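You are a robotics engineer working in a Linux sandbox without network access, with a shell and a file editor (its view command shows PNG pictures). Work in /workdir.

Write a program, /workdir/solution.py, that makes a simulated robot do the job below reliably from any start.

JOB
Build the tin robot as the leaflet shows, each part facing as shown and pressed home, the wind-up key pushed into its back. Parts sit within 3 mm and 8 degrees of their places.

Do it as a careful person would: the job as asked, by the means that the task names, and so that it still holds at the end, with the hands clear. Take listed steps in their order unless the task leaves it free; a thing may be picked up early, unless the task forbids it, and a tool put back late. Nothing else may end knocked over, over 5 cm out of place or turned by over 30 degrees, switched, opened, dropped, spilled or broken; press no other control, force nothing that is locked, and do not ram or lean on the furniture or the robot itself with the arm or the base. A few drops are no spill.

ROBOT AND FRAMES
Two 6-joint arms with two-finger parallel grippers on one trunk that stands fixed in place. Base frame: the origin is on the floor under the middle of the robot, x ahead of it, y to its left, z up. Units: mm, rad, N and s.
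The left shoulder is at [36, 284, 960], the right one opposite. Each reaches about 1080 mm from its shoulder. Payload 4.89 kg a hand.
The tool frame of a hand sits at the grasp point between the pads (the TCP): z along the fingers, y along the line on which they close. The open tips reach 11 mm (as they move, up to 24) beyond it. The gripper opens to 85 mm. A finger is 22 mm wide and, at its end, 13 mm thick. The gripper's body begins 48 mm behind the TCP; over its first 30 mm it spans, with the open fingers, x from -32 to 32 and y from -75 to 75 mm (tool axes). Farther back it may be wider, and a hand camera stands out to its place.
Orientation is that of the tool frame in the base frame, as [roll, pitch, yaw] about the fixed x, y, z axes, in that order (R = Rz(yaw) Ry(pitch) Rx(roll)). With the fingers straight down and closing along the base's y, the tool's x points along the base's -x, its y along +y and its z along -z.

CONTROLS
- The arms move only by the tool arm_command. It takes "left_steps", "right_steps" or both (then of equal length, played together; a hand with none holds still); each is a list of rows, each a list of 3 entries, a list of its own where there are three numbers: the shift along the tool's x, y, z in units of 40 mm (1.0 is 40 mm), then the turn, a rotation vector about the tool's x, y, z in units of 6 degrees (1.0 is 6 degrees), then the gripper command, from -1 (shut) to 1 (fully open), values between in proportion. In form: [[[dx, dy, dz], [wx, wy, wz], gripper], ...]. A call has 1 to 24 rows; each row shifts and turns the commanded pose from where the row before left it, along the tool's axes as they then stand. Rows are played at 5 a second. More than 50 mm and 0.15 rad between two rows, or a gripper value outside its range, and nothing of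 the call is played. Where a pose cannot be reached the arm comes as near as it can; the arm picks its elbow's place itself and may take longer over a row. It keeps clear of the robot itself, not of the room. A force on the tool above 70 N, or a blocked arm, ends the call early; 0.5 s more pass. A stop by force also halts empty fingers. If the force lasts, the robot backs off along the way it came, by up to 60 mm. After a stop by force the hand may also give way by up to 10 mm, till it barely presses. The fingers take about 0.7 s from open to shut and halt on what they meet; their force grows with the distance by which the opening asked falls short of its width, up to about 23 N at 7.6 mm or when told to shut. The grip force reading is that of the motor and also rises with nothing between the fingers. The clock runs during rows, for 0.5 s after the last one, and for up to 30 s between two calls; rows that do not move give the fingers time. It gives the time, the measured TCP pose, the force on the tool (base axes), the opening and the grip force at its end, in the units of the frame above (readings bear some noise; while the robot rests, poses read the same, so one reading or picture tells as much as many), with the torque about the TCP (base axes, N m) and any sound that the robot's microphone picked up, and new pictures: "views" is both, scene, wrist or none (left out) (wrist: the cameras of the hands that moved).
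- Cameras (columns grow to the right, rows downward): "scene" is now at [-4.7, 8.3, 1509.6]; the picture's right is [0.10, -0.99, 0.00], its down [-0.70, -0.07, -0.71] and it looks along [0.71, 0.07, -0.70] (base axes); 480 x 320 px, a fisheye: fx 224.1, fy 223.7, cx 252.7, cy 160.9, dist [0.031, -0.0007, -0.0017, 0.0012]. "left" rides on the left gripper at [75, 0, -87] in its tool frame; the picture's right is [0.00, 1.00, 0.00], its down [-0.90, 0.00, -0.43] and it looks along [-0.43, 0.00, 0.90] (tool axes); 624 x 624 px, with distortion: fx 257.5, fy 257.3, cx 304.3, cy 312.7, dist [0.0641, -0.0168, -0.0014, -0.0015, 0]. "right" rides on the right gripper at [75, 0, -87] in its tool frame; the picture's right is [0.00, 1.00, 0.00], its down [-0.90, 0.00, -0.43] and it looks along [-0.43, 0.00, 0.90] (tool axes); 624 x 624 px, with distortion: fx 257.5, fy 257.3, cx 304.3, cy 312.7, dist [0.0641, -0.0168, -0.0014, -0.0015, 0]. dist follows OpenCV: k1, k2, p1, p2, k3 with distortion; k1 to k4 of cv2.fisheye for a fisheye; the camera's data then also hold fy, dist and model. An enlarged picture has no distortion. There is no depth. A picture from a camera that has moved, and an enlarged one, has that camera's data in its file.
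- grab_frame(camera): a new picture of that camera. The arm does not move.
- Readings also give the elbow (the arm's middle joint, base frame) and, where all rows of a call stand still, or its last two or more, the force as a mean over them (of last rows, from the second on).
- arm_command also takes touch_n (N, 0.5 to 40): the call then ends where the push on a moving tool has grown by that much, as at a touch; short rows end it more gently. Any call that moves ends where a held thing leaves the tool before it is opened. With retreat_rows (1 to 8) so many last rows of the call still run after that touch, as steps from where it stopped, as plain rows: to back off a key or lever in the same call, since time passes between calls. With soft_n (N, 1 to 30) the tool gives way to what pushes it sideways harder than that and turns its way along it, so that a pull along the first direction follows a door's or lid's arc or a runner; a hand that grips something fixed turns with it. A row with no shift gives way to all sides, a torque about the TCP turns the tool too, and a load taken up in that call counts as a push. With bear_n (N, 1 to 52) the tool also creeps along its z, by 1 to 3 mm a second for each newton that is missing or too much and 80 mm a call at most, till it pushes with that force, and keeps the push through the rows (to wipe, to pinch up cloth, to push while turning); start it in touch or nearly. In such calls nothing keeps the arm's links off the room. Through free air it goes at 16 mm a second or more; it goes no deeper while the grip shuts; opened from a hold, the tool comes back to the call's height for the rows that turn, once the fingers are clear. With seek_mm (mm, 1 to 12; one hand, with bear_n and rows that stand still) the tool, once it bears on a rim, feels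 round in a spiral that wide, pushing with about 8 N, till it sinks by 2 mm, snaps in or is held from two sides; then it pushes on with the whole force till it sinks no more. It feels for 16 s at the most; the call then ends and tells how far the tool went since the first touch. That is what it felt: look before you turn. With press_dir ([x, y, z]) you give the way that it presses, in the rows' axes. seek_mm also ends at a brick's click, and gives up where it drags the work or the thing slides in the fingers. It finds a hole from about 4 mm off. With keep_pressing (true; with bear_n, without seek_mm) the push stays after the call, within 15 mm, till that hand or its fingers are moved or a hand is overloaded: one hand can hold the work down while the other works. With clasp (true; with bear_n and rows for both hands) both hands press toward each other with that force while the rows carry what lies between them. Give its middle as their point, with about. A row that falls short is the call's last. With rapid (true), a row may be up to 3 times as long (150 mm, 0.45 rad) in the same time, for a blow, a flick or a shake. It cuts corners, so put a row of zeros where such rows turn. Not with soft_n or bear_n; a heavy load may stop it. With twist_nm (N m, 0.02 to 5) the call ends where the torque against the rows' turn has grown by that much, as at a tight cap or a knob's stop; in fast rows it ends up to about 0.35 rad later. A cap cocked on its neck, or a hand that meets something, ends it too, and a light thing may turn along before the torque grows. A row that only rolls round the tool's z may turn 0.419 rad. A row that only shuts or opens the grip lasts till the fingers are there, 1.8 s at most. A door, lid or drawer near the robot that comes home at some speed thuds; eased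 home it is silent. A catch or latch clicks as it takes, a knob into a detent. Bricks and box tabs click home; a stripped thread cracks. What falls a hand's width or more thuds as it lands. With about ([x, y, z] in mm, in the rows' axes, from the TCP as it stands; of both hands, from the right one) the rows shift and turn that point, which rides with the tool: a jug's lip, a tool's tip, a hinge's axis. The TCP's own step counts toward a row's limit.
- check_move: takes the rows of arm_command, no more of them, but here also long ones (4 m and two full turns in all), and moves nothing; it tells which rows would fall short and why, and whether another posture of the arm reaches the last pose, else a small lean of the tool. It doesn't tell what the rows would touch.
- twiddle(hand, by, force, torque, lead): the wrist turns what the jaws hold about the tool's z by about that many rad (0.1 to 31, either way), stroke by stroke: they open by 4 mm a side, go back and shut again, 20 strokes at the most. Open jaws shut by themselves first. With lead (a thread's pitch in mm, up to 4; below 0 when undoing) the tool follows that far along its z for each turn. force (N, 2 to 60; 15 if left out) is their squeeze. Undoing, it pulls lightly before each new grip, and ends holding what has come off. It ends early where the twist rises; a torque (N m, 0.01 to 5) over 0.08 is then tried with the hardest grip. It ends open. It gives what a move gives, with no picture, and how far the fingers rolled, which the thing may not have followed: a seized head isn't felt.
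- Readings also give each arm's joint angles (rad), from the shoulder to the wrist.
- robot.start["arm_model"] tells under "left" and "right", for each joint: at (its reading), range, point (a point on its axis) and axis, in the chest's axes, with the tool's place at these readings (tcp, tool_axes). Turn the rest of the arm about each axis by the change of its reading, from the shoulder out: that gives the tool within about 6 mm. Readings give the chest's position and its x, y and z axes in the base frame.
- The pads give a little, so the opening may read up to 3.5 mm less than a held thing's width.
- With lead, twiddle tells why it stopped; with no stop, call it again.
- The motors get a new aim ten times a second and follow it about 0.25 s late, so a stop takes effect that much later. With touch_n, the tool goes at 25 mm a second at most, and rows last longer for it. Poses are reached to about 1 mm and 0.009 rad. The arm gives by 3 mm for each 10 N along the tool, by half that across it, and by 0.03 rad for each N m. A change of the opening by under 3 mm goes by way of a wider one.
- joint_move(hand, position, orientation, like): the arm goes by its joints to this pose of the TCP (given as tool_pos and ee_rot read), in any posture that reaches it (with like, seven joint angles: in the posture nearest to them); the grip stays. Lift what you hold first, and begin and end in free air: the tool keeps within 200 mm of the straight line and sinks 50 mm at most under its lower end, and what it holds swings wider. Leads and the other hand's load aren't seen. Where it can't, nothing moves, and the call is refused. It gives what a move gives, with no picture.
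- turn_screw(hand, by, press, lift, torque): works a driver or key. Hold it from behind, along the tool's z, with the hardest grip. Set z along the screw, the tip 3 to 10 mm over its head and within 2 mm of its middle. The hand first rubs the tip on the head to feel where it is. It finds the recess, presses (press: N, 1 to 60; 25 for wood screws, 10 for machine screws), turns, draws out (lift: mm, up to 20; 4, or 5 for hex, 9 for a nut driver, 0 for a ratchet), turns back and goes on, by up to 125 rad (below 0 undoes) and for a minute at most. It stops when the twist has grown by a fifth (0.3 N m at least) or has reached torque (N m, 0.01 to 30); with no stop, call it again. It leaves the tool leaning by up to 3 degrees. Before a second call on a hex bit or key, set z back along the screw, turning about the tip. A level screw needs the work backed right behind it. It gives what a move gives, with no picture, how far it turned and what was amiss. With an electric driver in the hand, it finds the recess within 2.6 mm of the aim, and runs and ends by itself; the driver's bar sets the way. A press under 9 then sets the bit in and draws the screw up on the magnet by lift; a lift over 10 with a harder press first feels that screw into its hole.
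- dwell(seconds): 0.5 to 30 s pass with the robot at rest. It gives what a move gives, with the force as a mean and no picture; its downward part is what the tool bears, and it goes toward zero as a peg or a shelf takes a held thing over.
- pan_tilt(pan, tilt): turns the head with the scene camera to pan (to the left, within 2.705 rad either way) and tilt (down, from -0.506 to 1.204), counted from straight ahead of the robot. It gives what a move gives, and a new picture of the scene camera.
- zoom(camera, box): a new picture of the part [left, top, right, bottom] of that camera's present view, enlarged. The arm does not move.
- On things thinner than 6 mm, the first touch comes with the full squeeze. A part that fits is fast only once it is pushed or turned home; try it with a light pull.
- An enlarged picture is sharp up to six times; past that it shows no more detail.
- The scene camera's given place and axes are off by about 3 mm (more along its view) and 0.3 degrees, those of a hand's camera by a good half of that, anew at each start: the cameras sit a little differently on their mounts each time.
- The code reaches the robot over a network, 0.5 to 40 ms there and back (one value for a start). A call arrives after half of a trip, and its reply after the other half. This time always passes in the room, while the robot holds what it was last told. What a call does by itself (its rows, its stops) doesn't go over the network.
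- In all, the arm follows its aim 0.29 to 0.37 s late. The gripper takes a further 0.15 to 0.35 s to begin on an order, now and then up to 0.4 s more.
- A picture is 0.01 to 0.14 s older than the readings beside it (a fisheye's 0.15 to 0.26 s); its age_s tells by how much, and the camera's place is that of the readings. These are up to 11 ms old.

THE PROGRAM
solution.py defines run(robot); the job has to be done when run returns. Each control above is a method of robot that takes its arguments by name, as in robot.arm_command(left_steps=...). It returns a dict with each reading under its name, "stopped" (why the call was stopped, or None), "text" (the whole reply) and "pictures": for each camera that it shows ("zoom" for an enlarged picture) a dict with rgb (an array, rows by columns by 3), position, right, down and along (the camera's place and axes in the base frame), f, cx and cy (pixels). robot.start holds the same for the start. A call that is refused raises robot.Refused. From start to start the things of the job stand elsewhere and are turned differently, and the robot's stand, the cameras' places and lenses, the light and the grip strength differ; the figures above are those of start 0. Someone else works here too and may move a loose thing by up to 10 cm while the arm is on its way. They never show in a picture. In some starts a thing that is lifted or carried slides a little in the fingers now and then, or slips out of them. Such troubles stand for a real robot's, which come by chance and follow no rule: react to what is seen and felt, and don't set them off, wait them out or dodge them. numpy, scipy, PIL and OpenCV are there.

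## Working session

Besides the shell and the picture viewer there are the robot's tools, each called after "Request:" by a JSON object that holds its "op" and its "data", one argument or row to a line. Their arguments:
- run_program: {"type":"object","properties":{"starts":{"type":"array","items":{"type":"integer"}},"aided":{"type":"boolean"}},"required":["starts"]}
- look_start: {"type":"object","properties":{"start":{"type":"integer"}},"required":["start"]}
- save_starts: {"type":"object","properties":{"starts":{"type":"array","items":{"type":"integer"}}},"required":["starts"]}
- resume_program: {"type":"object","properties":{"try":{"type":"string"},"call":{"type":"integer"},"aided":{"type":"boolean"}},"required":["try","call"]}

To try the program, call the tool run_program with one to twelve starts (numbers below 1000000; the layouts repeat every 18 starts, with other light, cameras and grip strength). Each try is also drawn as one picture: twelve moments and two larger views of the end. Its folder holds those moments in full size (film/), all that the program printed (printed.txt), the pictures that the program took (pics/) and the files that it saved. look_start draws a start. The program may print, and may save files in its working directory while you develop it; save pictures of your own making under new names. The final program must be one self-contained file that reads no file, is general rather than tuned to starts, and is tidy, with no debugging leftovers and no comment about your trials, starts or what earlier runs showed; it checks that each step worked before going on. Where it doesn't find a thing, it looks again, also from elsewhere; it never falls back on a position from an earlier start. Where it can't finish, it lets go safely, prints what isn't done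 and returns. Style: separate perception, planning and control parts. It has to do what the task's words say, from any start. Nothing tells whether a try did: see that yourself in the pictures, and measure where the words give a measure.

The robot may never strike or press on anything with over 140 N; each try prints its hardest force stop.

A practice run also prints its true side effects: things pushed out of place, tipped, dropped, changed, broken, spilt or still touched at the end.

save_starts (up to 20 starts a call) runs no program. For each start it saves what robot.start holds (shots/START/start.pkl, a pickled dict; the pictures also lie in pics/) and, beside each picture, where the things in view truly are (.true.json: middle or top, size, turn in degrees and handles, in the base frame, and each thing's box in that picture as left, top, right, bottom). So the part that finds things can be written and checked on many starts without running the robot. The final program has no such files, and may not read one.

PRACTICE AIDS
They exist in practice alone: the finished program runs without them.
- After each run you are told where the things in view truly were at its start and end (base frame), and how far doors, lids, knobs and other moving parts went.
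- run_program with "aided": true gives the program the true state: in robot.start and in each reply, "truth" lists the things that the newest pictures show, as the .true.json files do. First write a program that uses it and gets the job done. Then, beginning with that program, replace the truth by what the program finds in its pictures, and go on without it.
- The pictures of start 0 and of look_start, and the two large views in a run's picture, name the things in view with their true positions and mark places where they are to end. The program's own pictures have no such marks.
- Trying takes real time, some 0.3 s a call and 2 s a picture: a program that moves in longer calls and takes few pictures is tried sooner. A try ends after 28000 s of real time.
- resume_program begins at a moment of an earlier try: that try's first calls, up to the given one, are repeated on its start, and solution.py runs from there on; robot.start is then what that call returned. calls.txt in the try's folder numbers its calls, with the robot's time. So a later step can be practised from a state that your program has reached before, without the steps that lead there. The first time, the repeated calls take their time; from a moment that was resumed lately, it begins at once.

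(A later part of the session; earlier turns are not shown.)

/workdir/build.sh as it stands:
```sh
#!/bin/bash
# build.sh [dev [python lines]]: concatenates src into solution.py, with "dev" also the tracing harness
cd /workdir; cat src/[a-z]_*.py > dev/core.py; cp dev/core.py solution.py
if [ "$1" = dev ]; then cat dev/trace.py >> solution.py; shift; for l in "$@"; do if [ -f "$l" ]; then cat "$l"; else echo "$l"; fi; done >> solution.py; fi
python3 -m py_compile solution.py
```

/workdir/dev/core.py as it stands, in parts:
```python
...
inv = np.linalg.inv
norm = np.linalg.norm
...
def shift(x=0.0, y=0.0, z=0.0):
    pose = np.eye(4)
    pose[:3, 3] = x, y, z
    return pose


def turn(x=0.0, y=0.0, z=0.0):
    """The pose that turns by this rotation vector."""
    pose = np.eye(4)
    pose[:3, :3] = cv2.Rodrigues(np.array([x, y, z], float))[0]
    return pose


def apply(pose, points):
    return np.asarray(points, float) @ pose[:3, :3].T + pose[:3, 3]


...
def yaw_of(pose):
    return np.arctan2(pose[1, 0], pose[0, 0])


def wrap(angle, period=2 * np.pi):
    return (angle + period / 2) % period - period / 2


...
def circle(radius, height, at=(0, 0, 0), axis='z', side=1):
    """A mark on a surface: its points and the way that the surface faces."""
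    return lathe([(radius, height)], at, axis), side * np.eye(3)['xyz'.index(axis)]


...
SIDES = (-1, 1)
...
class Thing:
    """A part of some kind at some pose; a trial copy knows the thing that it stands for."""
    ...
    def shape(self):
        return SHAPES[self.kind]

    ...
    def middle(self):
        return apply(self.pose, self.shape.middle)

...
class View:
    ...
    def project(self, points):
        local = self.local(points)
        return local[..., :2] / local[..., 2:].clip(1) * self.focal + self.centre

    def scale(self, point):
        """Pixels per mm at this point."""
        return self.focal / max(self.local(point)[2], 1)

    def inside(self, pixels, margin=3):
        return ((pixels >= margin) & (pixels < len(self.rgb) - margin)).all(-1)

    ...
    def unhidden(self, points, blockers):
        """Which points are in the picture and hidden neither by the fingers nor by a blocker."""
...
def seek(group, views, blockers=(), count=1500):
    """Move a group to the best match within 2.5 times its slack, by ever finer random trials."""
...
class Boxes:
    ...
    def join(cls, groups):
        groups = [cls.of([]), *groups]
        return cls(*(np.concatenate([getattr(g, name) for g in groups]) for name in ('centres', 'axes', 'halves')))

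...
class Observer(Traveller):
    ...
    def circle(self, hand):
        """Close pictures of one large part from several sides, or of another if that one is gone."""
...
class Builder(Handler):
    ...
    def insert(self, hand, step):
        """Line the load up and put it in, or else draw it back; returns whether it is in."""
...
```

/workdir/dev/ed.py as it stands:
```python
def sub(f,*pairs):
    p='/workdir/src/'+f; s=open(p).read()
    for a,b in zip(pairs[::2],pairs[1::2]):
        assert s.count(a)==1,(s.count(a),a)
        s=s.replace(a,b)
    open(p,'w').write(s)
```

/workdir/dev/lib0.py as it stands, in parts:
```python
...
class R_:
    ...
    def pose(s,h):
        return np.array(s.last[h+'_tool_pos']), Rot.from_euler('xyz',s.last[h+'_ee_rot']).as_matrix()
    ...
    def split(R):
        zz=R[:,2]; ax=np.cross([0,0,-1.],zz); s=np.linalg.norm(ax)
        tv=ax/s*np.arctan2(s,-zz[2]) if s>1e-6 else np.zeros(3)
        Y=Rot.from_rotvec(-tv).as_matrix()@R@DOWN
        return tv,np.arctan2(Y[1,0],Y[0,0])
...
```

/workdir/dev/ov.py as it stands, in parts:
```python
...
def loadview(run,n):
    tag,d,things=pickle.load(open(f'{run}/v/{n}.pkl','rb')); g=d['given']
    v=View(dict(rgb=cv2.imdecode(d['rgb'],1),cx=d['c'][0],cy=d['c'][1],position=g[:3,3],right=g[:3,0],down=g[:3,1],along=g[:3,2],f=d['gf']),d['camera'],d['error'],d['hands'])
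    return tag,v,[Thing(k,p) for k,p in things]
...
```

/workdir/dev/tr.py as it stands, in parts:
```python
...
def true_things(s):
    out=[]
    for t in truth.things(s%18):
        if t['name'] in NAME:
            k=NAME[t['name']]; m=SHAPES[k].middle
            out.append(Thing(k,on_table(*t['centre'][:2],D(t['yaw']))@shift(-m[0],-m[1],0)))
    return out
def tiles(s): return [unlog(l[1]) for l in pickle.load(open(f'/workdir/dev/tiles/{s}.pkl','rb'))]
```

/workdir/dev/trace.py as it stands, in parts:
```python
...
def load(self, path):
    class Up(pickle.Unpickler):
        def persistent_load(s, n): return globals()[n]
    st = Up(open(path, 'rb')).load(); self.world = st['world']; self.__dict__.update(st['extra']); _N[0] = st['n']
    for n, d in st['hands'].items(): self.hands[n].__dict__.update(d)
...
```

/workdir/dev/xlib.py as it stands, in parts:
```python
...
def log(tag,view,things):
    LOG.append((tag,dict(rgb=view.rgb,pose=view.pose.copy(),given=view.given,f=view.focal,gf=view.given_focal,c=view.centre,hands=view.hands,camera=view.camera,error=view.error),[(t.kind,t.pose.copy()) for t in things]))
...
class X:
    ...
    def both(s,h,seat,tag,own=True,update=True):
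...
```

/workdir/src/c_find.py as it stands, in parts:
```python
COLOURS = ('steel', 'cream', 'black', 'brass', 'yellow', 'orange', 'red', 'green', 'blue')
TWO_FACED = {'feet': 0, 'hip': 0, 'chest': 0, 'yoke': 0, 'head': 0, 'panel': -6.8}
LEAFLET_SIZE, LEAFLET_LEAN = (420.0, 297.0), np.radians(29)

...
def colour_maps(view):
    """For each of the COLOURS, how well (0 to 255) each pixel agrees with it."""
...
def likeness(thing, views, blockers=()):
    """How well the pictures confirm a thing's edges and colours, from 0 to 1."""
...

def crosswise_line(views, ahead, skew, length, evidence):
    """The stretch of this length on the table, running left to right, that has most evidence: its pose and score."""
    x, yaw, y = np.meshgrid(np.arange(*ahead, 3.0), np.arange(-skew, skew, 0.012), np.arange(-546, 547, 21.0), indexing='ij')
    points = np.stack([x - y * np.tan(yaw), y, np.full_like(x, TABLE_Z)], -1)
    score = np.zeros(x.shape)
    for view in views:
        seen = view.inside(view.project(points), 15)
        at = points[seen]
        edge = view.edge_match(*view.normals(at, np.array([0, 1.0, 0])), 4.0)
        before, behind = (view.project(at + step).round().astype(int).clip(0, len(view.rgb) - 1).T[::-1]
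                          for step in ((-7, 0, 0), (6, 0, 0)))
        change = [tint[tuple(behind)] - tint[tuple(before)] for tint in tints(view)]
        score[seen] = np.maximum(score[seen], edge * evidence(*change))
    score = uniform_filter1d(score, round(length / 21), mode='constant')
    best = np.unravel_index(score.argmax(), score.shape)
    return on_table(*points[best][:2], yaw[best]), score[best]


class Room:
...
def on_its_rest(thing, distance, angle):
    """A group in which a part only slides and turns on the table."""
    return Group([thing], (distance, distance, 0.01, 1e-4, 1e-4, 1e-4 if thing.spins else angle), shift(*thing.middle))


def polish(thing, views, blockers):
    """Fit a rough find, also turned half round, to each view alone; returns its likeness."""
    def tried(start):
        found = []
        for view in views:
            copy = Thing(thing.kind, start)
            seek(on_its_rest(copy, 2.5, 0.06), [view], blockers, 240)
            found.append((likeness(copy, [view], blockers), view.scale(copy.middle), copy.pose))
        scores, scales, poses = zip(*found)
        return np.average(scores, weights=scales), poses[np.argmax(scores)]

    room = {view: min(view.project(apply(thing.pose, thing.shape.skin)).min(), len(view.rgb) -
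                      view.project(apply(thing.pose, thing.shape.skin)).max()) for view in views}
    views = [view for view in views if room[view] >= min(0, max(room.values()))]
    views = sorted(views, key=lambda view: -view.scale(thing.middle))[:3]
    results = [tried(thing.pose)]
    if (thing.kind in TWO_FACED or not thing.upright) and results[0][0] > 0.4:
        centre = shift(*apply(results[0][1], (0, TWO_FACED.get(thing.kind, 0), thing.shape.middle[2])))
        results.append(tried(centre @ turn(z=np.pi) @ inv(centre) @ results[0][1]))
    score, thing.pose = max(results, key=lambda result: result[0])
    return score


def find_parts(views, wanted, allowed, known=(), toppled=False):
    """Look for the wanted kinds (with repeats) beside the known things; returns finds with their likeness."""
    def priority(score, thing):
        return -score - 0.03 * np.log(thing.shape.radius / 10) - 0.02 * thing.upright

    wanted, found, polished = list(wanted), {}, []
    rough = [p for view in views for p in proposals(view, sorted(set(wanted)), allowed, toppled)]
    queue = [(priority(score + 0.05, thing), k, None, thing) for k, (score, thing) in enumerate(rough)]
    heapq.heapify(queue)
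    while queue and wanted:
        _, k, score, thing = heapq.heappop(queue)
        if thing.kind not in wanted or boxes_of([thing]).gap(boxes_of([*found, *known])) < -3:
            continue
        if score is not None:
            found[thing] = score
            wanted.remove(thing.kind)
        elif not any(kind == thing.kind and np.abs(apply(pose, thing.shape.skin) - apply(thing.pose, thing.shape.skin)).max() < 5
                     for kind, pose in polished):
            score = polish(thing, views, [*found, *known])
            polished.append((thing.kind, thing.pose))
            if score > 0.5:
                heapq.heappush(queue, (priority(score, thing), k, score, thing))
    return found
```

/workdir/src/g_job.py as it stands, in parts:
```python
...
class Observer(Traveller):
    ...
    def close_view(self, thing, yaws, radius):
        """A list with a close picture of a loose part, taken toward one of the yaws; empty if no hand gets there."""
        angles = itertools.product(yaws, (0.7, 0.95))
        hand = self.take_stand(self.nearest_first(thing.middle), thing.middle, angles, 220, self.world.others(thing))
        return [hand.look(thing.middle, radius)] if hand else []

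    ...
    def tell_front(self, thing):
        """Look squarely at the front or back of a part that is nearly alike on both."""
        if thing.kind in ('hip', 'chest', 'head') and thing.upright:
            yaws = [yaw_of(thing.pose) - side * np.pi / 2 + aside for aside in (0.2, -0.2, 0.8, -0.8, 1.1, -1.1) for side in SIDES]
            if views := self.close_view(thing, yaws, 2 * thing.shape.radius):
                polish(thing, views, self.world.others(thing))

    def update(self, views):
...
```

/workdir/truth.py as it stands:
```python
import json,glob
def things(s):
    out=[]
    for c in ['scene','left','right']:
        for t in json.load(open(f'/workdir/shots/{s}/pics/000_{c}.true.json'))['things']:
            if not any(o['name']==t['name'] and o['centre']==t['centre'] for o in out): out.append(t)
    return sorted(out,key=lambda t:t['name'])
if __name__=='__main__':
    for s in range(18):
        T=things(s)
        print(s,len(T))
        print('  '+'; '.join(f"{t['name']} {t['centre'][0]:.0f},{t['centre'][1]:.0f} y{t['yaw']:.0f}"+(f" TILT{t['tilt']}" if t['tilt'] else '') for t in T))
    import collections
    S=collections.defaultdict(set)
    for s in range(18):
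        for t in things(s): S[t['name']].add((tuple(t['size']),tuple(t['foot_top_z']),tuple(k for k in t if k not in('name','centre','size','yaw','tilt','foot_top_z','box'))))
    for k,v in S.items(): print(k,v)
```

```bash
cd /workdir; python3 dev/ov.py runs/026_start0 "[-113,-114]" 2 620; cp /tmp/ov.png /tmp/ov1.png; head -60 runs/026_start0/trace.txt | cut -c1-250
cp -r src dev/src_026
```

```text
[10 c12]   calib {'left': '[-0.6  0.3 -0.7] [0.03, 0.14, -0.12] -2.7', 'right': '[ 1.5 -2.1  2.9] [-0.16, -0.07, -0.23] 1.4'} shares bea69 key37 arm46 pan52 lam76 arm52 aer68 lam64 hea55 hip60 aer64 yok51 col66 fee52 leg50 leg49 che44 mot62
[71 c27]   calib {'left': '[-0.8  0.3 -0.8] [-0.04, 0.2, -0.1] -1.3', 'right': '[ 1.9 -0.5  3.7] [-0.05, -0.06, -0.25] 1.5'} shares bea71 key37 arm45 pan54 lam76 arm54 aer68 lam60 hea42 hip53 aer65 yok51 col62 fee54 leg51 leg48 che43 mot49
[95 c34] found beacon 938.7,-11.1,127; key 868.9,-267.7,-55; arm 963.1,-283.7,57; panel 747.7,-268.3,-76; lamp 685.0,268.5,138; arm 762.7,250.6,-99; aerial 810.7,301.5,78; lamp 951.8,-361.1,152; head 791.5,-152.8,-116; hip 716.3,114.9,106; aerial 950
[102 c36]   fit take [18] leg 0.49/203 [-0.3  0.2 -0. ] r[-0.  0.  0.]
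[108 c38]   took leg 707.0,6.7,-7 left w 29.8 (30.0) tilt 0 [0.2 0.  0.4] r[0. 0. 0.]
[108 c38]   put leg 800.0,180.0,0 tilt 0
[111 c40]    > l {'soft_n': 30, 'touch_n': 3} [ 0.2 -0.7  0.1] w 29.8 z 794.3 stopped in row 22 (left hand): the force on the to 
[120 c43]   fit put_down [19] leg 0.47/206 [-0.2  0.1  0. ] r[ 0. -0. -0.]
[120 c43] == state foundation call 43 cpu 54
[123 c45]   fit take [20] feet 0.08/855 [ 2.2  1.9 -0. ] r[-0.  -0.  -0.6]
[123 c45] TROUBLE in take the feet is not where it should be
[123 c45] == state look_around call 45 cpu 55
[140 c59]   find ['feet'] [21, 22, 23, 24, 25, 26, 27, 28] [('feet 770.2,-21.6,47', np.float64(0.72))]
[175 c64]   find ['feet'] [29, 30] [('feet 770.3,-21.8,47', np.float64(0.75))]
[175 c64] found feet 770.3,-21.8,47 
[175 c64] == state foundation call 64 cpu 84
[182 c66]   fit take [31] feet 0.61/854 [ 0.7 -0.6 -0. ] r[0.  0.  0.1]
[188 c68]   took feet 771.0,-22.3,47 right w 51.6 (52.0) tilt 0 [0.2 0.  1.3] r[0. 0. 0.]
[188 c68]   put feet 730.0,-15.0,-90 tilt 0
[194 c70]    > r {'soft_n': 30, 'touch_n': 3} [ 1.4 -0.7 -1.7] w 51.6 z 821.9 stopped in row 22 (right hand): the force on the t 
[202 c73]   fit put_down [32] feet 0.59/855 [ 0.   0.1 -0. ] r[-0.  -0.   0.1]
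[202 c73] == state 1 lamp call 73 cpu 86
[208 c76]   fit take [33] lamp 0.75/60 [ 0.8 -0.1 -0. ] r[ 0. -0.  0.]
[214 c78]   took lamp 685.4,268.6,-102 left w 18.2 (17.9) tilt 0 [0.1 0.  0.2] r[0. 0. 0.]
[220 c82]   fit line_up [34, 35] feet 0.61/726 [0.6 0.2 0. ] r[ 0.1 -0.1 -0.2] | lamp 0.68/83 [ 0.3 -0.1 -0.3] r[ 0.1 -0.3 -0.5]
[220 c82]   fit line_up [34, 35] lamp 0.69/81 [-0.1  0.   0.1] r[-0.2  0.4 -0.1]
[224 c86]    > l {'soft_n': 30, 'touch_n': 3} [-0.3  0.3  0.7] w 18.2 z 784.1 stopped in row 9 (left hand): the force on the too 
[227 c86]   insert True [-0.2  0.   1.9] r[ 0.1 -0.1 -0. ]
[227 c87]    > l {'bear_n': 7} [ 0.6 -0.1  7.1] w 18.2 z 783.9  
[228 c88]    > l {'bear_n': 12} [-3.4  1.5 12.2] w 18.2 z 782.6 heard: snap 
[233 c91]   fit shortfalls [36] toy 0.61/424 [-0.3  0.4 -0. ] r[ 0.1 -0.   0.2]
[233 c91]   fit shortfalls [36] lamp 0.66/80 [ 0.2 -0.1 -1. ] r[2.9 1.1 1.5]
[233 c91]   short [0.5]
[233 c91] == state 2 lamp call 91 cpu 89
[240 c94]   fit take [37] lamp 0.75/59 [-0.3  0.5  0. ] r[ 0. -0.  0.]
[246 c96]   took lamp 951.8,-360.5,-88 right w 18.2 (17.9) tilt 0 [0.  0.  0.8] r[0. 0. 0.]
[254 c100]   fit line_up [38, 39] toy 0.56/796 [-0.  -0.8  0.4] r[-0.   0.  -0.1] | lamp 0.64/78 [ 0.7 -0.2 -0.8] r[ 0.  -0.4 -0.4]
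[254 c100]   fit line_up [38, 39] lamp 0.66/83 [ 0.4  0.1 -0.3] r[ 0.3 -2.8 -1.1]
[256 c102]    > r {'soft_n': 30, 'touch_n': 3} [-0.6 -0.7  1.2] w 18.2 z 784.0 stopped in row 9 (right hand): the force on the to 
[258 c102]   insert True [-0.3  0.3  1.8] r[ 0.1 -0.1 -0.4]
[258 c103]    > r {'bear_n': 7} [-1.2 -0.8  7.1] w 18.2 z 783.7  
[260 c104]    > r {'bear_n': 12} [-3.4 -2.1 11.9] w 18.2 z 782.9 heard: snap 
[265 c107]   fit shortfalls [40] toy 0.58/433 [0.4 0.4 0.3] r[-0.   0.1 -0.2]
[265 c107]   fit shortfalls [40] lamp 0.57/81 [-0.2 -0.2 -0.9] r[ 0.9 -1.1 -0.2]
[265 c107]   short [0.6]
[265 c107] == state 3 leg call 107 cpu 92
[269 c110]   fit take [41] leg 0.48/206 [-0.1  0.4 -0. ] r[-0. -0.  0.]
[275 c112]   took leg 701.9,-109.1,-171 right w 29.6 (30.0) tilt 0 [0.  0.  0.6] r[0. 0. 0.]
[280 c115]   fit line_up [42, 43] toy 0.62/1180 [0.1 0.2 0.2] r[ 0.1 -0.   0.1] | leg 0.51/576 [ 0.6  0.4 -0.8] r[ 0.  -0.1  0.1]
[280 c115]   fit line_up [42, 43] leg 0.52/572 [ 0. -0.  0.] r[-0.1 -0.   0.1]
[285 c118]    > r {'soft_n': 30, 'touch_n': 3} [0.4 0.6 0. ] w 29.6 z 809.9 stopped in row 24 (right hand): the force on the t 
[290 c118]   insert True [-0.   0.3  0.6] r[ 0.  -0.1  0. ]
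[293 c121]   fit shortfalls [44] toy 0.52/1017 [-1.1 -1.   0.5] r[-0.   0.1 -0.4]
[293 c121]   fit shortfalls [44] leg 0.54/466 [-0.2 -0.1 -1.1] r[ 0.5 -0.5  0.4]
[293 c121]   short [0.4]
[293 c121] == state 4 leg call 121 cpu 97
[300 c124]   fit take [45] leg 0.51/206 [-0.2 -0.2 -0. ] r[-0. -0. -0.]
[306 c126]   took leg 799.4,179.4,-30 left w 28.4 (30.0) tilt 0 [0.5 0.  0.9] r[0. 0. 0.]
[310 c129]   fit line_up [46, 47] toy 0.49/1455 [ 0.8  0.7 -0.1] r[ 0.1 -0.1  0.3] | leg 0.54/539 [-1.3  0.  -0.2] r[-0.  -0.   0.3]
[310 c129]   fit line_up [46, 47] leg 0.54/539 [-0.  0.  0.] r[ 0.1 -0.   0.1]
```

View /tmp/ov1.png

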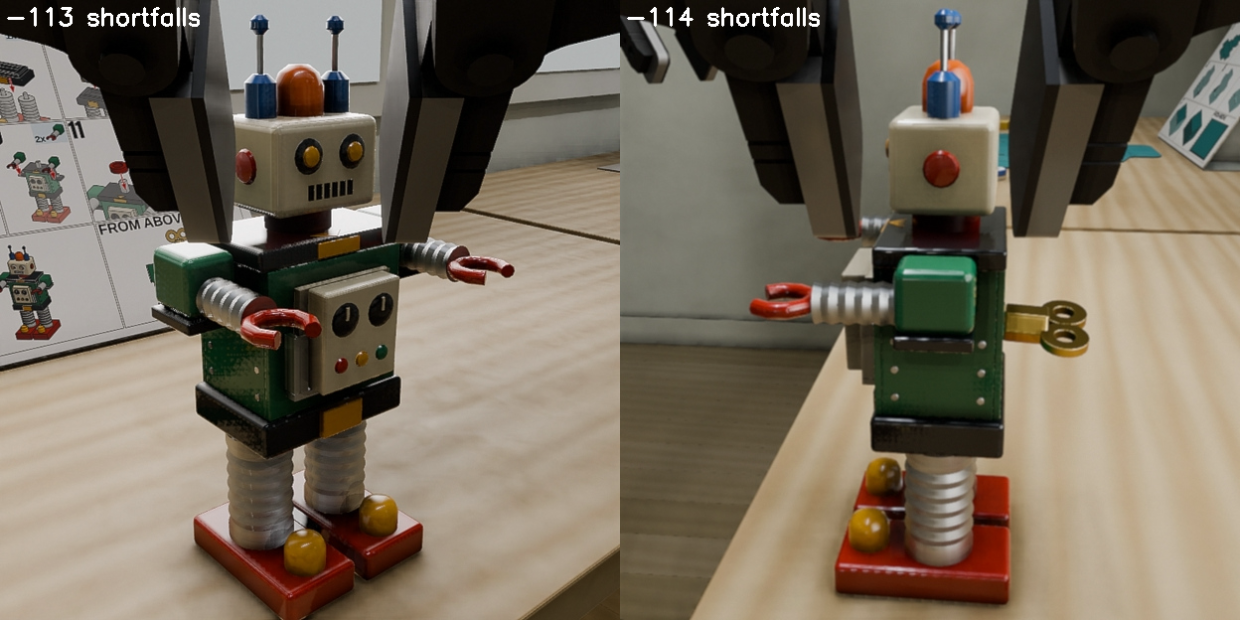

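```bash
cd /workdir; cat dev/ov.py; python3 dev/ov.py runs/026_start0 "[-12,-13,-14,-15,-16,-17]" 3 420; grep -n "found" runs/026_start0/trace.txt | cut -c200-600
```

```text
import sys; sys.path.insert(0,'/workdir/dev')
from core import *
import pickle
def loadview(run,n):
    tag,d,things=pickle.load(open(f'{run}/v/{n}.pkl','rb')); g=d['given']
    v=View(dict(rgb=cv2.imdecode(d['rgb'],1),cx=d['c'][0],cy=d['c'][1],position=g[:3,3],right=g[:3,0],down=g[:3,1],along=g[:3,2],f=d['gf']),d['camera'],d['error'],d['hands'])
    return tag,v,[Thing(k,p) for k,p in things]
def draw(v,T,tag=''):
    im=np.ascontiguousarray(v.rgb[...,::-1])
    for t in T:
        p,d,w=visible_edges([t],v,T,1.2)
        for q,a in zip(v.project(p),w): cv2.circle(im,tuple((q*4).round().astype(int).tolist()),3,(255,0,255) if a>.5 else (255,255,0),-1,cv2.LINE_AA,2)
    im=np.ascontiguousarray(im[::-1,::-1]); cv2.putText(im,tag,(5,25),0,.8,(255,255,255),2); return im
if __name__=='__main__':
    run,idx=sys.argv[1],eval(sys.argv[2]); cols=int(sys.argv[3]) if len(sys.argv)>3 else 3; size=int(sys.argv[4]) if len(sys.argv)>4 else 500
    ims=[]
    for n in idx:
        tag,v,T=loadview(run,abs(n)); ims.append(cv2.resize(draw(v,T if n>=0 else [],f'{n} {tag}'),(size,size),interpolation=cv2.INTER_AREA))
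    ims+=[ims[0]*0]*(-len(ims)%cols)
    cv2.imwrite('/tmp/ov.png',np.vstack([np.hstack(ims[i:i+cols]) for i in range(0,len(ims),cols)]))
ad 791.5,-152.8,-116; hip 716.3,114.9,106; aerial 950.9,-126.3,147; yoke 953.6,179.1,-108; collar 915.3,71.3,-152; feet 817.7,-49.8,47; leg 702.0,-109.5,-171; leg 707.3,6.5,143; chest 831.2,88.9,32; motor 674.3,-204.3,41 
```

View /tmp/ov.png

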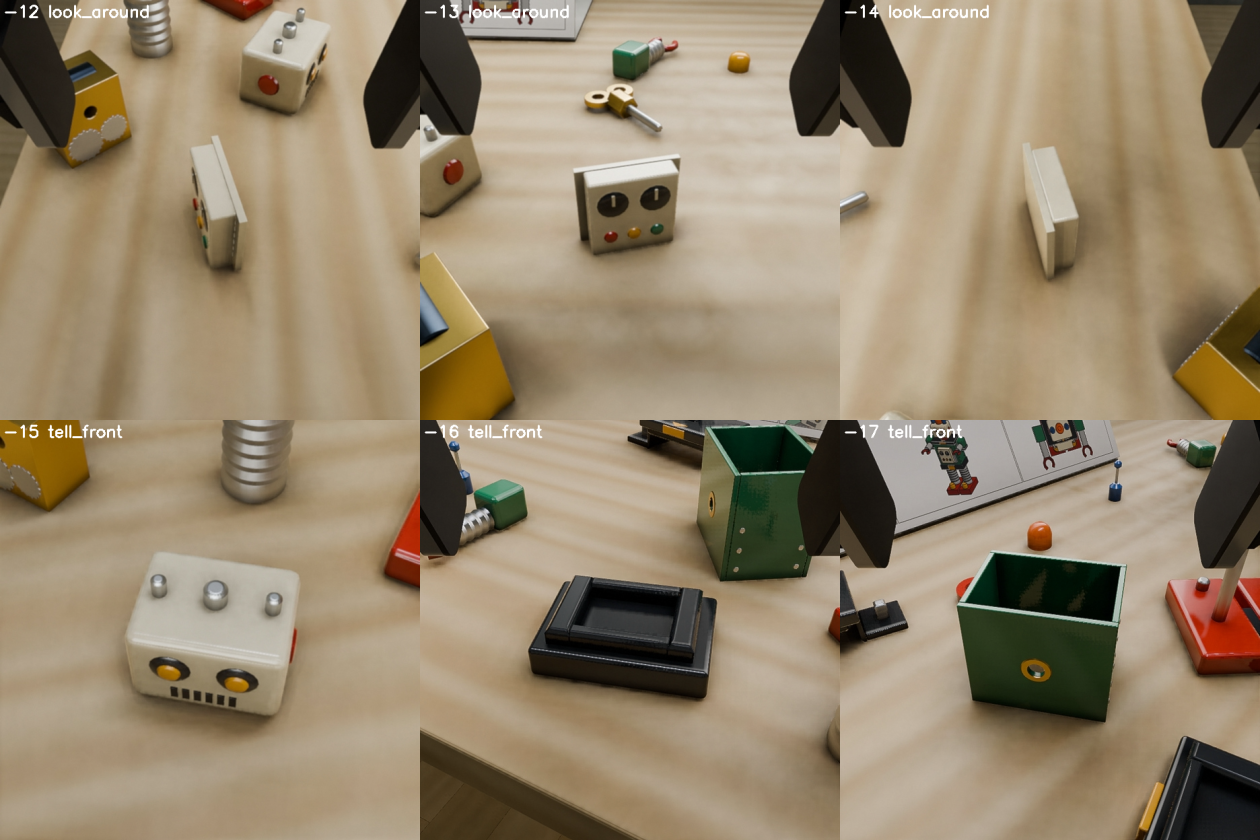

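```bash
cd /workdir; cat > /tmp/e1.py <<'E'
import sys; sys.path.insert(0,'/workdir/dev')
from ed import sub
sub('c_find.py', """LEAFLET_SIZE, LEAFLET_LEAN""", """# Yellow marks that tell the front from the back of a part that is otherwise alike on both.
BADGES = {
    'hip': [circle(3.0, -30.3, (s * 5, 0, 8), 'y', -1) for s in SIDES],
    'head': [circle(1.8, -21.2, (s * 11, 0, 22.5), 'y', -1) for s in SIDES],
    'chest': [circle(5.8, 25.6, (0, 0, 30), 'y')],
    'yoke': [circle(1.5, 30.4, (0, -19.3, 0)), circle(2.0, -25.4, (0, 0, 26.2), 'y', -1)],
}
LEAFLET_SIZE, LEAFLET_LEAN""")
E
cat dev/ed.py; sed -n 1,40p /tmp/t4.py; cat dev/st.py
```

```text
def sub(f,*pairs):
    p='/workdir/src/'+f; s=open(p).read()
    for a,b in zip(pairs[::2],pairs[1::2]):
        assert s.count(a)==1,(s.count(a),a)
        s=s.replace(a,b)
    open(p,'w').write(s)
import sys; sys.path.insert(0,"/workdir/dev")
from tr import *
KINDS=['feet','lamp','lamp','leg','leg','hip','motor','chest','panel','key','yoke','arm','arm','collar','head','beacon','aerial','aerial']
for s in eval(sys.argv[1]):
    T=true_things(s); V=tiles(s); t0=time.process_time()
    R=Room(V); t1=time.process_time()
    F=find_parts(V,KINDS,R.holds)
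    out=[]
    for f,sc in F.items():
        ts=[t for t in T if t.kind==f.kind]; d=min([norm(t.middle-f.middle) for t in ts]+[999])
        if d>8:
            near=min(T,key=lambda t:norm(t.middle-f.middle))
            if len(ts)==KINDS.count(f.kind) or norm((near.middle-f.middle)[:2])<25: out.append(f'BAD {f.kind} {sc:.2f} {f.middle[:2].round()} near {near.kind} {norm(near.middle-f.middle):.0f}')
            else: out.append(f'?{f.kind} {sc:.2f}')
        elif f.kind not in ROUND:
            t=min(ts,key=lambda t:norm(t.middle-f.middle)); a=np.degrees(wrap(yaw_of(f.pose)-yaw_of(t.pose),np.pi if f.kind=='motor' else 2*np.pi))
            if abs(a)>6: out.append(f'YAW {f.kind} {a:.0f} {sc:.2f}')
    miss=list(KINDS); [miss.remove(f.kind) for f in F]
    w=sorted(F,key=F.get)[:2]
    print(s,f'{t1-t0:.1f} {time.process_time()-t1:.1f}s front {R.front:.0f} miss',miss,'weak',[(f.kind,round(float(F[f]),2)) for f in w],out,flush=True)
    pickle.dump(([(f.kind,f.pose,sc) for f,sc in F.items()],R.front,R.leaflet),open(f'/workdir/dev/tiles/found{s}.pkl','wb'))
import sys; sys.path.insert(0,'/workdir/dev')
import core, pickle
from core import *
np.set_printoptions(precision=1,suppress=True,linewidth=200)
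def P(p): return f'{p[:3,3]} r{np.degrees(rotvec(p))}'
def _blank(n): return getattr(core,n).__new__(getattr(core,n))
def _tuple(n,t): return getattr(core,n)(*t)
def state(path):
    class Up(pickle.Unpickler):
        def persistent_load(s,n): return globals()[n]
    return Up(open(path,'rb')).load()
```

```bash
cd /workdir; cat >> /tmp/e1.py <<'E'
sub('c_find.py', """def crosswise_line(""", '''def badge_evidence(thing, views, blockers):
    """Above zero if the pictures show a part's yellow marks where its pose has them, below zero if they lack them."""
    total = 0.0
    for view, (points, normal) in itertools.product(views, BADGES[thing.kind]):
        points = apply(thing.pose, points)
        ray = view.eye - points[0]
        u, v = view.project(points[view.unhidden(points, {thing, *blockers})]).round().astype(int).T
        facing = max(thing.pose[:3, :3] @ normal @ ray / norm(ray) - 0.1, 0)
        total += (colour_maps(view)[COLOURS.index('yellow'), v, u] / 255 - 0.4).sum() * facing * view.scale(points[0]) ** 2
    return total


def crosswise_line(''',
"""    results = [tried(thing.pose)]
    if (thing.kind in TWO_FACED or not thing.upright) and results[0][0] > 0.4:
        centre = shift(*apply(results[0][1], (0, TWO_FACED.get(thing.kind, 0), thing.shape.middle[2])))
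        results.append(tried(centre @ turn(z=np.pi) @ inv(centre) @ results[0][1]))
    score, thing.pose = max(results, key=lambda result: result[0])
    return score
""", """    results = [tried(thing.pose)]
    if (thing.kind in TWO_FACED or not thing.upright) and results[0][0] > 0.4:
        centre = shift(*apply(results[0][1], (0, TWO_FACED.get(thing.kind, 0), thing.shape.middle[2])))
        results.append(tried(centre @ turn(z=np.pi) @ inv(centre) @ results[0][1]))
    score, thing.pose = max(results, key=lambda result: result[0])
    if thing.kind in BADGES and thing.upright:
        thing.pose = max((pose for _, pose in results), key=lambda pose: badge_evidence(Thing(thing.kind, pose), views, blockers))
    return score
""")
E
python3 /tmp/e1.py; ./build.sh dev; cat dev/tr.py; cat > /tmp/t6.py <<'E'
import sys; sys.path.insert(0,"/workdir/dev")
from tr import *
for s in range(18):
    T=true_things(s); V=tiles(s); out=[]
    F=[Thing(k,p) for k,p,_ in pickle.load(open(f'/workdir/dev/tiles/found{s}.pkl','rb'))[0]]
    for f in F:
        if f.kind in BADGES:
            t=[t for t in T if t.kind==f.kind]
            if not t: continue
            oth=[o for o in F if o is not f]
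            polish(f,V,oth); ok=abs(wrap(yaw_of(f.pose)-yaw_of(t[0].pose)))<.3
            W=sorted([v for v in V if v.inside(v.project(f.middle),15)],key=lambda v:-v.scale(f.middle))[:3]
            e=[badge_evidence(Thing(f.kind,f.pose@turn(z=a)),W,oth) for a in (0,np.pi)]
            out.append(f'{f.kind} {"ok" if ok else "WRONG"} {e[0]:.0f}/{e[1]:.0f}')
    print(s,sorted(out),flush=True)
E
python3 /tmp/t6.py
```

```text
import sys; sys.path.insert(0,'/workdir/dev'); sys.path.insert(0,'/workdir')
from xlib import *
import truth
NAME={'robot foot unit':'feet','toe lamp':'lamp','ribbed leg':'leg','hip block':'hip','clockwork motor':'motor','chest shell':'chest','dial panel':'panel','wind-up key':'key','shoulder yoke':'yoke','claw arm':'arm','neck collar':'collar','robot head':'head','head beacon':'beacon','aerial':'aerial'}
def true_things(s):
    out=[]
    for t in truth.things(s%18):
        if t['name'] in NAME:
            k=NAME[t['name']]; m=SHAPES[k].middle
            out.append(Thing(k,on_table(*t['centre'][:2],D(t['yaw']))@shift(-m[0],-m[1],0)))
    return out
def tiles(s): return [unlog(l[1]) for l in pickle.load(open(f'/workdir/dev/tiles/{s}.pkl','rb'))]
0 ['chest ok 5/0', 'head ok 0/-9', 'hip ok 0/-8', 'yoke ok 44/-19']
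1 ['chest ok 0/0', 'head ok 0/-15', 'hip ok 13/0', 'yoke ok 57/-36']
2 ['chest ok 17/0', 'head ok 16/-7', 'hip ok 0/-3', 'yoke ok 61/-17']
3 ['chest ok 3/0', 'head ok 10/-1', 'hip ok 5/-4', 'yoke ok 20/-27']
4 ['chest ok 0/-8', 'head ok 0/-5', 'hip ok 4/-2', 'yoke ok -14/-40']
5 ['chest ok 0/0', 'head ok 8/-2', 'hip ok -1/-2', 'yoke ok 28/-27']
6 ['chest ok 9/0', 'head WRONG 10/0', 'hip ok 0/-4', 'yoke ok 40/-20']
7 ['chest ok 0/0', 'head ok 0/-11', 'hip ok 0/-4', 'yoke ok 27/-37']
8 ['chest ok 4/-2', 'head WRONG 1/-0', 'hip ok 0/-0', 'yoke ok 63/-65']
9 ['chest ok 0/0', 'head ok 2/-6', 'hip ok 0/-1', 'yoke ok 64/-30']
10 ['chest ok 0/-8', 'head ok 26/-0', 'hip ok 9/0', 'yoke ok 14/-47']
11 ['chest ok 17/0', 'head ok 17/0', 'hip ok 0/-1', 'yoke ok 26/-34']
12 ['chest ok 0/-8', 'head ok 0/-14', 'hip ok 22/0', 'yoke ok 29/-46']
13 ['chest ok 0/-0', 'head WRONG 2/0', 'hip ok 0/0', 'yoke ok -23/-19']
14 ['chest ok 5/0', 'head ok 13/0', 'hip WRONG 4/0', 'yoke ok 14/-44']
15 ['chest ok 1/0', 'head ok 6/12', 'hip ok 6/0', 'yoke ok 27/-47']
16 ['chest ok 0/-7', 'head ok 3/-1', 'hip ok 0/-1', 'yoke ok 23/-44']
17 ['chest ok 0/-9', 'head ok 14/0', 'hip ok 0/0', 'yoke ok 58/-33']
```

```bash
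cd /workdir; cat > /tmp/t7.py <<'E'
import sys; sys.path.insert(0,"/workdir/dev")
from tr import *
rows=[]
for s,k in ((6,'head'),(8,'head'),(13,'head'),(14,'hip'),(13,'yoke'),(15,'head')):
    T=true_things(s); V=tiles(s)
    F=[Thing(k,p) for k,p,_ in pickle.load(open(f'/workdir/dev/tiles/found{s}.pkl','rb'))[0]]
    f=[f for f in F if f.kind==k][0]; t=[f for f in T if f.kind==k][0]; polish(f,V,[o for o in F if o is not f])
    print(s,k,f.middle,t.middle,np.degrees([yaw_of(f.pose),yaw_of(t.pose)]))
    W=sorted([v for v in V if v.inside(v.project(f.middle),15)],key=lambda v:-v.scale(f.middle))[:3]; ims=[]
    for v in W:
        c=v.project(f.middle); M=np.array([[3,0,100-3*c[0]],[0,3,100-3*c[1]]]); im=cv2.warpAffine(np.ascontiguousarray(v.rgb[...,::-1]),M,(200,200)); y=cv2.warpAffine(colour_maps(v)[4],M,(200,200))
        for p,n in BADGES[k]:
            p=apply(f.pose,p); p=p[v.unhidden(p,F)]
            for q in v.project(p)[::6]: cv2.circle(im,tuple((M@[*q,1]).astype(int).tolist()),1,(255,0,255),-1)
        ims.append(np.hstack([im,np.dstack([y]*3)])[::-1,::-1])
    rows.append(np.hstack(ims+[ims[0]*0]*(3-len(ims))))
cv2.imwrite('/tmp/ov.png',np.vstack(rows))
E
python3 /tmp/t7.py
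```

```text
6 head [756.1  -58.74 761.45] [757.   -58.   761.45] [-153.04   27.  ]
8 head [833.56 -48.38 761.45] [837.   -51.   761.45] [-146.36   34.  ]
13 head [913.22 -68.23 761.44] [915.   -66.   761.45] [-153.53   26.  ]
14 hip [747.84 246.83 752.01] [756. 246. 752.] [-111.67   68.  ]
13 yoke [925.38 173.14 765.31] [929.  171.  765.3] [65.36 66.  ]
15 head [662.49 -42.14 761.46] [663.   -42.   761.45] [0.76 0.  ]
```

View /tmp/ov.png

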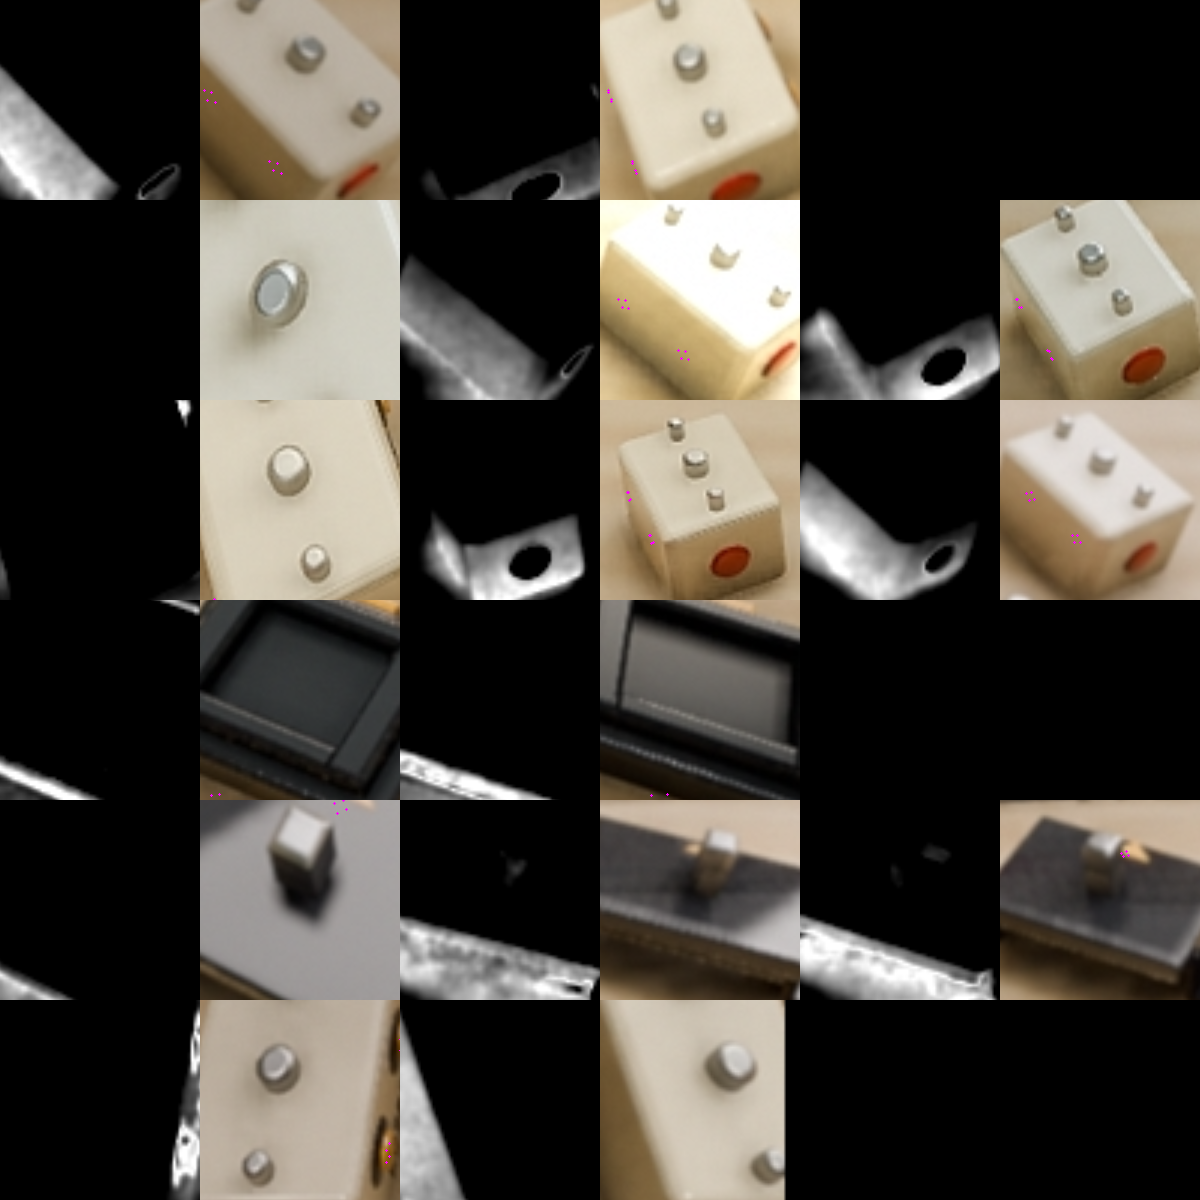

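```bash
cd /workdir; cp dev/src_026/c_find.py src/; cat > /tmp/e1.py <<'E'
import sys; sys.path.insert(0,'/workdir/dev')
from ed import sub
sub('c_find.py', """LEAFLET_SIZE, LEAFLET_LEAN =""", """# For parts that are much alike in front and behind: a coloured mark on one face, and the plain surface beside it.
BADGES = {
    'hip': (circle(4, -30.3, (0, 0, 8), 'y', -1), circle(4, -27.1, (22, 0, 8), 'y', -1)),
    'chest': (circle(5.7, 25.6, (0, 0, 30), 'y'), circle(11, 25.6, (0, 0, 30), 'y')),
    'yoke': (circle(1.5, 30.4, (0, -19.3, 0)), circle(1.5, 30.4, (14, -19.3, 0))),
    'head': (circle(5.5, -20.2, (11, 0, 22.5), 'y', -1), circle(9.5, -20.2, (11, 0, 22.5), 'y', -1)),
}
LEAFLET_SIZE, LEAFLET_LEAN =""",
"""def crosswise_line(""", '''def badge_evidence(thing, view, blockers):
    """Above zero if a picture shows a part's mark where its pose has it, below zero if the mark is not there."""
    colours = []
    for points, _ in BADGES[thing.kind]:
        points = apply(thing.pose, points)
        u, v = view.project(points[view.unhidden(points, {thing, *blockers})]).round().astype(int).T
        if len(u) < len(points) / 2:
            return 0.0
        colours.append(np.log(np.median(view.smooth[v, u], axis=0) + 0.05))
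    return norm(colours[0] - colours[1]) - 0.4


def crosswise_line(''')
s=open('/workdir/src/c_find.py').read()
a=s.index('def polish('); b=s.index('def find_parts(')
s=s[:a]+'''def turned_round(thing):
    """A trial copy of a part, turned by half a turn about the vertical."""
    centre = shift(*apply(thing.pose, (0, TWO_FACED.get(thing.kind, 0), thing.shape.middle[2])))
    return Thing(thing.kind, centre @ turn(z=np.pi) @ inv(centre) @ thing.pose)


def polish(thing, views, blockers):
    """Fit a part on the table to each of its best views alone; returns its likeness."""
    pixels = {view: view.project(apply(thing.pose, thing.shape.skin)) for view in views}
    room = {view: min(pixels[view].min(), len(view.rgb) - pixels[view].max()) for view in views}
    views, found = [view for view in views if room[view] >= min(0, max(room.values()))], []
    for view in sorted(views, key=lambda view: -view.scale(thing.middle))[:3]:
        copy = Thing(thing.kind, thing.pose)
        seek(on_its_rest(copy, 2.5, 0.06), [view], blockers, 240)
        found.append((likeness(copy, [view], blockers), view.scale(copy.middle), copy.pose))
    scores, scales, poses = zip(*found)
    thing.pose = poses[np.argmax(scores)]
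    return np.average(scores, weights=scales)


'''+s[b:]
open('/workdir/src/c_find.py','w').write(s)
sub('c_find.py', """            polished.append((thing.kind, thing.pose))
""", """            if score > 0.4 and (thing.kind in TWO_FACED or not thing.upright):
                other = turned_round(thing)
                if (rival := polish(other, views, [*found, *known])) > score:
                    score, thing = rival, other
            polished.append((thing.kind, thing.pose))
""")
sub('g_job.py', """        if thing.kind in ('hip', 'chest', 'head') and thing.upright:
            yaws = [yaw_of(thing.pose) - side * np.pi / 2 + aside for aside in (0.2, -0.2, 0.8, -0.8, 1.1, -1.1) for side in SIDES]
            if views := self.close_view(thing, yaws, 2 * thing.shape.radius):
                polish(thing, views, self.world.others(thing))
""", """        if thing.kind not in BADGES or not thing.upright:
            return
        others, ways = self.world.others(thing), (thing, turned_round(thing))
        for asides in ((0.2, -0.2), (0.7, -0.7), (1.1, -1.1)):
            yaws = [yaw_of(thing.pose) - side * np.pi / 2 + aside for aside in asides for side in SIDES]
            for view in self.close_view(thing, yaws, 2 * thing.shape.radius):
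                for way in ways:
                    polish(way, [view], others)
                lead = badge_evidence(ways[0], view, others) - badge_evidence(ways[1], view, others)
                if abs(lead) > 0.15:
                    thing.pose = ways[int(lead < 0)].pose
                    return
""")
E
python3 /tmp/e1.py; ./build.sh dev; cat > /tmp/t6.py <<'E'
import sys; sys.path.insert(0,"/workdir/dev")
from tr import *
for s in range(18):
    T=true_things(s); V=tiles(s); out=[]
    F=[Thing(k,p) for k,p,_ in pickle.load(open(f'/workdir/dev/tiles/found{s}.pkl','rb'))[0]]
    for f in F:
        if f.kind in BADGES:
            t=[t for t in T if t.kind==f.kind]
            if not t: continue
            oth=[o for o in F if o is not f]
            if abs(wrap(yaw_of(f.pose)-yaw_of(t[0].pose)))>1: f=turned_round(f)
            e=[[],[]]
            for v in V:
                if v.inside(v.project(f.middle),25):
                    for i,g in enumerate((Thing(f.kind,f.pose),turned_round(f))):
                        p,n=BADGES[f.kind][0]; r=v.eye-apply(g.pose,p[0])
                        if g.pose[:3,:3]@n@r/norm(r)>0.25:
                            polish(g,[v],oth); x=badge_evidence(g,v,oth)
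                            if x: e[i].append(f'{x+.4:.2f}')
            out.append(f'{f.kind} {",".join(e[0])} / {",".join(e[1])}')
    print(s,' | '.join(sorted(out)),flush=True)
E
python3 /tmp/t6.py; cat > /tmp/t8.py <<'E'
import sys; sys.path.insert(0,"/workdir/dev")
from tr import *
from ov import loadview
import glob
for run in sys.argv[1:]:
    s=int(run.split('start')[1])%18; F=[Thing(k,p) for k,p,_ in pickle.load(open(f'/workdir/dev/tiles/found{s}.pkl','rb'))[0]]; T=true_things(s)
    for n in range(8,24):
        try: tag,v,_=loadview(run,n)
        except Exception: continue
        for f in F:
            if f.kind in BADGES and v.inside(v.project(f.middle),100) and v.scale(f.middle)>2.5:
                t=[t for t in T if t.kind==f.kind][0]; oth=[o for o in F if o is not f]
                g=Thing(f.kind,t.pose); h=turned_round(g); l=polish(g,[v],oth); polish(h,[v],oth)
                print(run[-10:],n,tag,f.kind,f'{l:.2f} {badge_evidence(g,v,oth):.2f} {badge_evidence(h,v,oth):.2f}')
E
python3 /tmp/t8.py runs/023_start2 runs/026_start0
```

```text
0 chest 0.66 /  | head  / 0.01 | hip  / 1.28 | yoke 1.13,1.54,1.62 / 0.01
1 chest  /  | head  / 0.12,0.02 | hip 0.79 /  | yoke 1.32,0.85,1.51 / 0.11,0.78
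2 chest 0.51,0.98 /  | head 1.41 / 0.02,0.03 | hip  /  | yoke 1.47,1.46,1.53 / 0.02,0.02
3 chest 0.62 /  | head 0.70 /  | hip  /  | yoke 0.51 / 0.02
4 chest  / 0.04 | head  /  | hip  / 1.02 | yoke 0.46,0.37,1.71 / 0.00
5 chest  /  | head  /  | hip 1.16 /  | yoke 1.58 / 0.01
6 chest 0.44 /  | head  / 0.01 | hip  / 1.00 | yoke 1.49 / 0.18
7 chest  /  | head  / 0.02 | hip  /  | yoke 1.32 / 0.04,0.54,0.24
8 chest 0.39 /  | head  / 0.04 | hip  /  | yoke 1.25,1.72,1.86 / 0.98,0.04,0.62
9 chest  /  | head  / 0.02 | hip  /  | yoke 0.38,2.22,1.31 / 0.06,0.07
10 chest  / 0.07 | head 1.44,0.85 /  | hip 1.13 /  | yoke 1.55 / 0.30,0.11,0.16
11 chest 1.10,0.85,0.91 /  | head 1.71,1.17 /  | hip  / 0.50,1.34,1.22 | yoke 1.60,1.30,1.19 / 0.02,0.01
12 chest  / 0.05,0.05 | head  / 0.02,0.01 | hip 1.02,1.52 /  | yoke 1.33,0.93 / 0.02,0.15,0.65
13 chest  / 0.13 | head  / 0.00 | hip  /  | yoke 1.78 / 0.70,0.01,0.01
14 chest 0.58 /  | head 1.57 /  | hip  / 1.47,0.96 | yoke 0.19,1.90 / 0.02,0.01,0.46
15 chest  /  | head  / 0.02 | hip  /  | yoke 1.46,1.28 / 0.02,0.43,0.05
16 chest  / 0.02 | head 1.37 /  | hip  / 0.93,1.45 | yoke 0.51,1.77,0.38,1.37 / 0.01,0.02,0.01
17 chest  / 0.08,0.08 | head 1.18 /  | hip  /  | yoke 0.34,1.75,1.29 / 0.01,0.07
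023_start2 8 survey chest 0.80 0.00 -0.32
023_start2 9 survey chest 0.95 1.14 0.00
023_start2 10 survey chest 0.87 0.00 0.00
023_start2 14 tell_front chest 0.95 1.16 0.00
023_start2 15 tell_front hip 0.78 1.17 0.00
023_start2 16 tell_front head 0.84 1.17 0.00
023_start2 17 take hip 0.71 0.00 0.00
026_start0 8 look_around chest 0.87 0.49 0.00
026_start0 9 look_around chest 0.83 0.06 0.00
026_start0 10 look_around chest 0.85 0.00 -0.31
026_start0 15 tell_front head 0.81 1.47 0.00
026_start0 16 tell_front hip 0.74 0.00 -0.38
026_start0 16 tell_front chest 0.79 -0.16 0.00
026_start0 17 tell_front chest 0.93 1.12 0.00
```

```bash
cd /workdir; cat > /tmp/e1.py <<'E'
import sys; sys.path.insert(0,'/workdir/dev')
from ed import sub
sub('c_find.py', "(circle(4, -30.3, (0, 0, 8), 'y', -1), circle(4, -27.1, (22, 0, 8), 'y', -1))", "(circle(3, -30.3, (0, 0, 10), 'y', -1), circle(3, -30.3, (24, 0, 10), 'y', -1))",
"(circle(1.5, 30.4, (0, -19.3, 0)), circle(1.5, 30.4, (14, -19.3, 0)))", "(circle(1.5, -25.4, (0, 0, 26.3), 'y', -1), circle(1.5, -25.4, (22, 0, 26.3), 'y', -1))")
E
python3 /tmp/e1.py; ./build.sh dev; python3 /tmp/t6.py | cut -d'|' -f3,4;  python3 /tmp/t8.py runs/023_start2 runs/026_start0 | grep -v chest
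```

```text
 hip  / 0.21 | yoke 1.26,0.73,1.26 / 
 hip 1.59 /  | yoke 1.26,1.15 / 
 hip  /  | yoke 1.00,1.34,1.46 / 
 hip  /  | yoke 0.45 / 
 hip  / 0.05 | yoke 0.52,1.17,1.09 / 
 hip 1.21 /  | yoke 1.09 / 
 hip  / 0.25 | yoke  / 
 hip  /  | yoke  / 0.01,0.02
 hip  /  | yoke  / 0.24,0.14
 hip  /  | yoke 1.33,1.18 / 
 hip 1.05 /  | yoke  / 0.18,0.17
 hip  / 0.06,0.14,0.14 | yoke 0.89,1.37 / 
 hip 1.09,1.57 /  | yoke  / 0.02,0.04
 hip  /  | yoke  / 0.09,0.15
 hip  / 0.67,0.09 | yoke  / 0.31,0.18
 hip  /  | yoke  / 0.14,0.18
 hip  / 0.23,0.13 | yoke 0.79,1.29,0.72 / 
 hip  /  | yoke 0.77,1.13 / 
023_start2 15 tell_front hip 0.78 1.22 0.00
023_start2 16 tell_front head 0.84 1.17 0.00
023_start2 17 take hip 0.71 0.00 0.00
026_start0 15 tell_front head 0.81 1.47 0.00
026_start0 16 tell_front hip 0.74 0.00 -0.30
```

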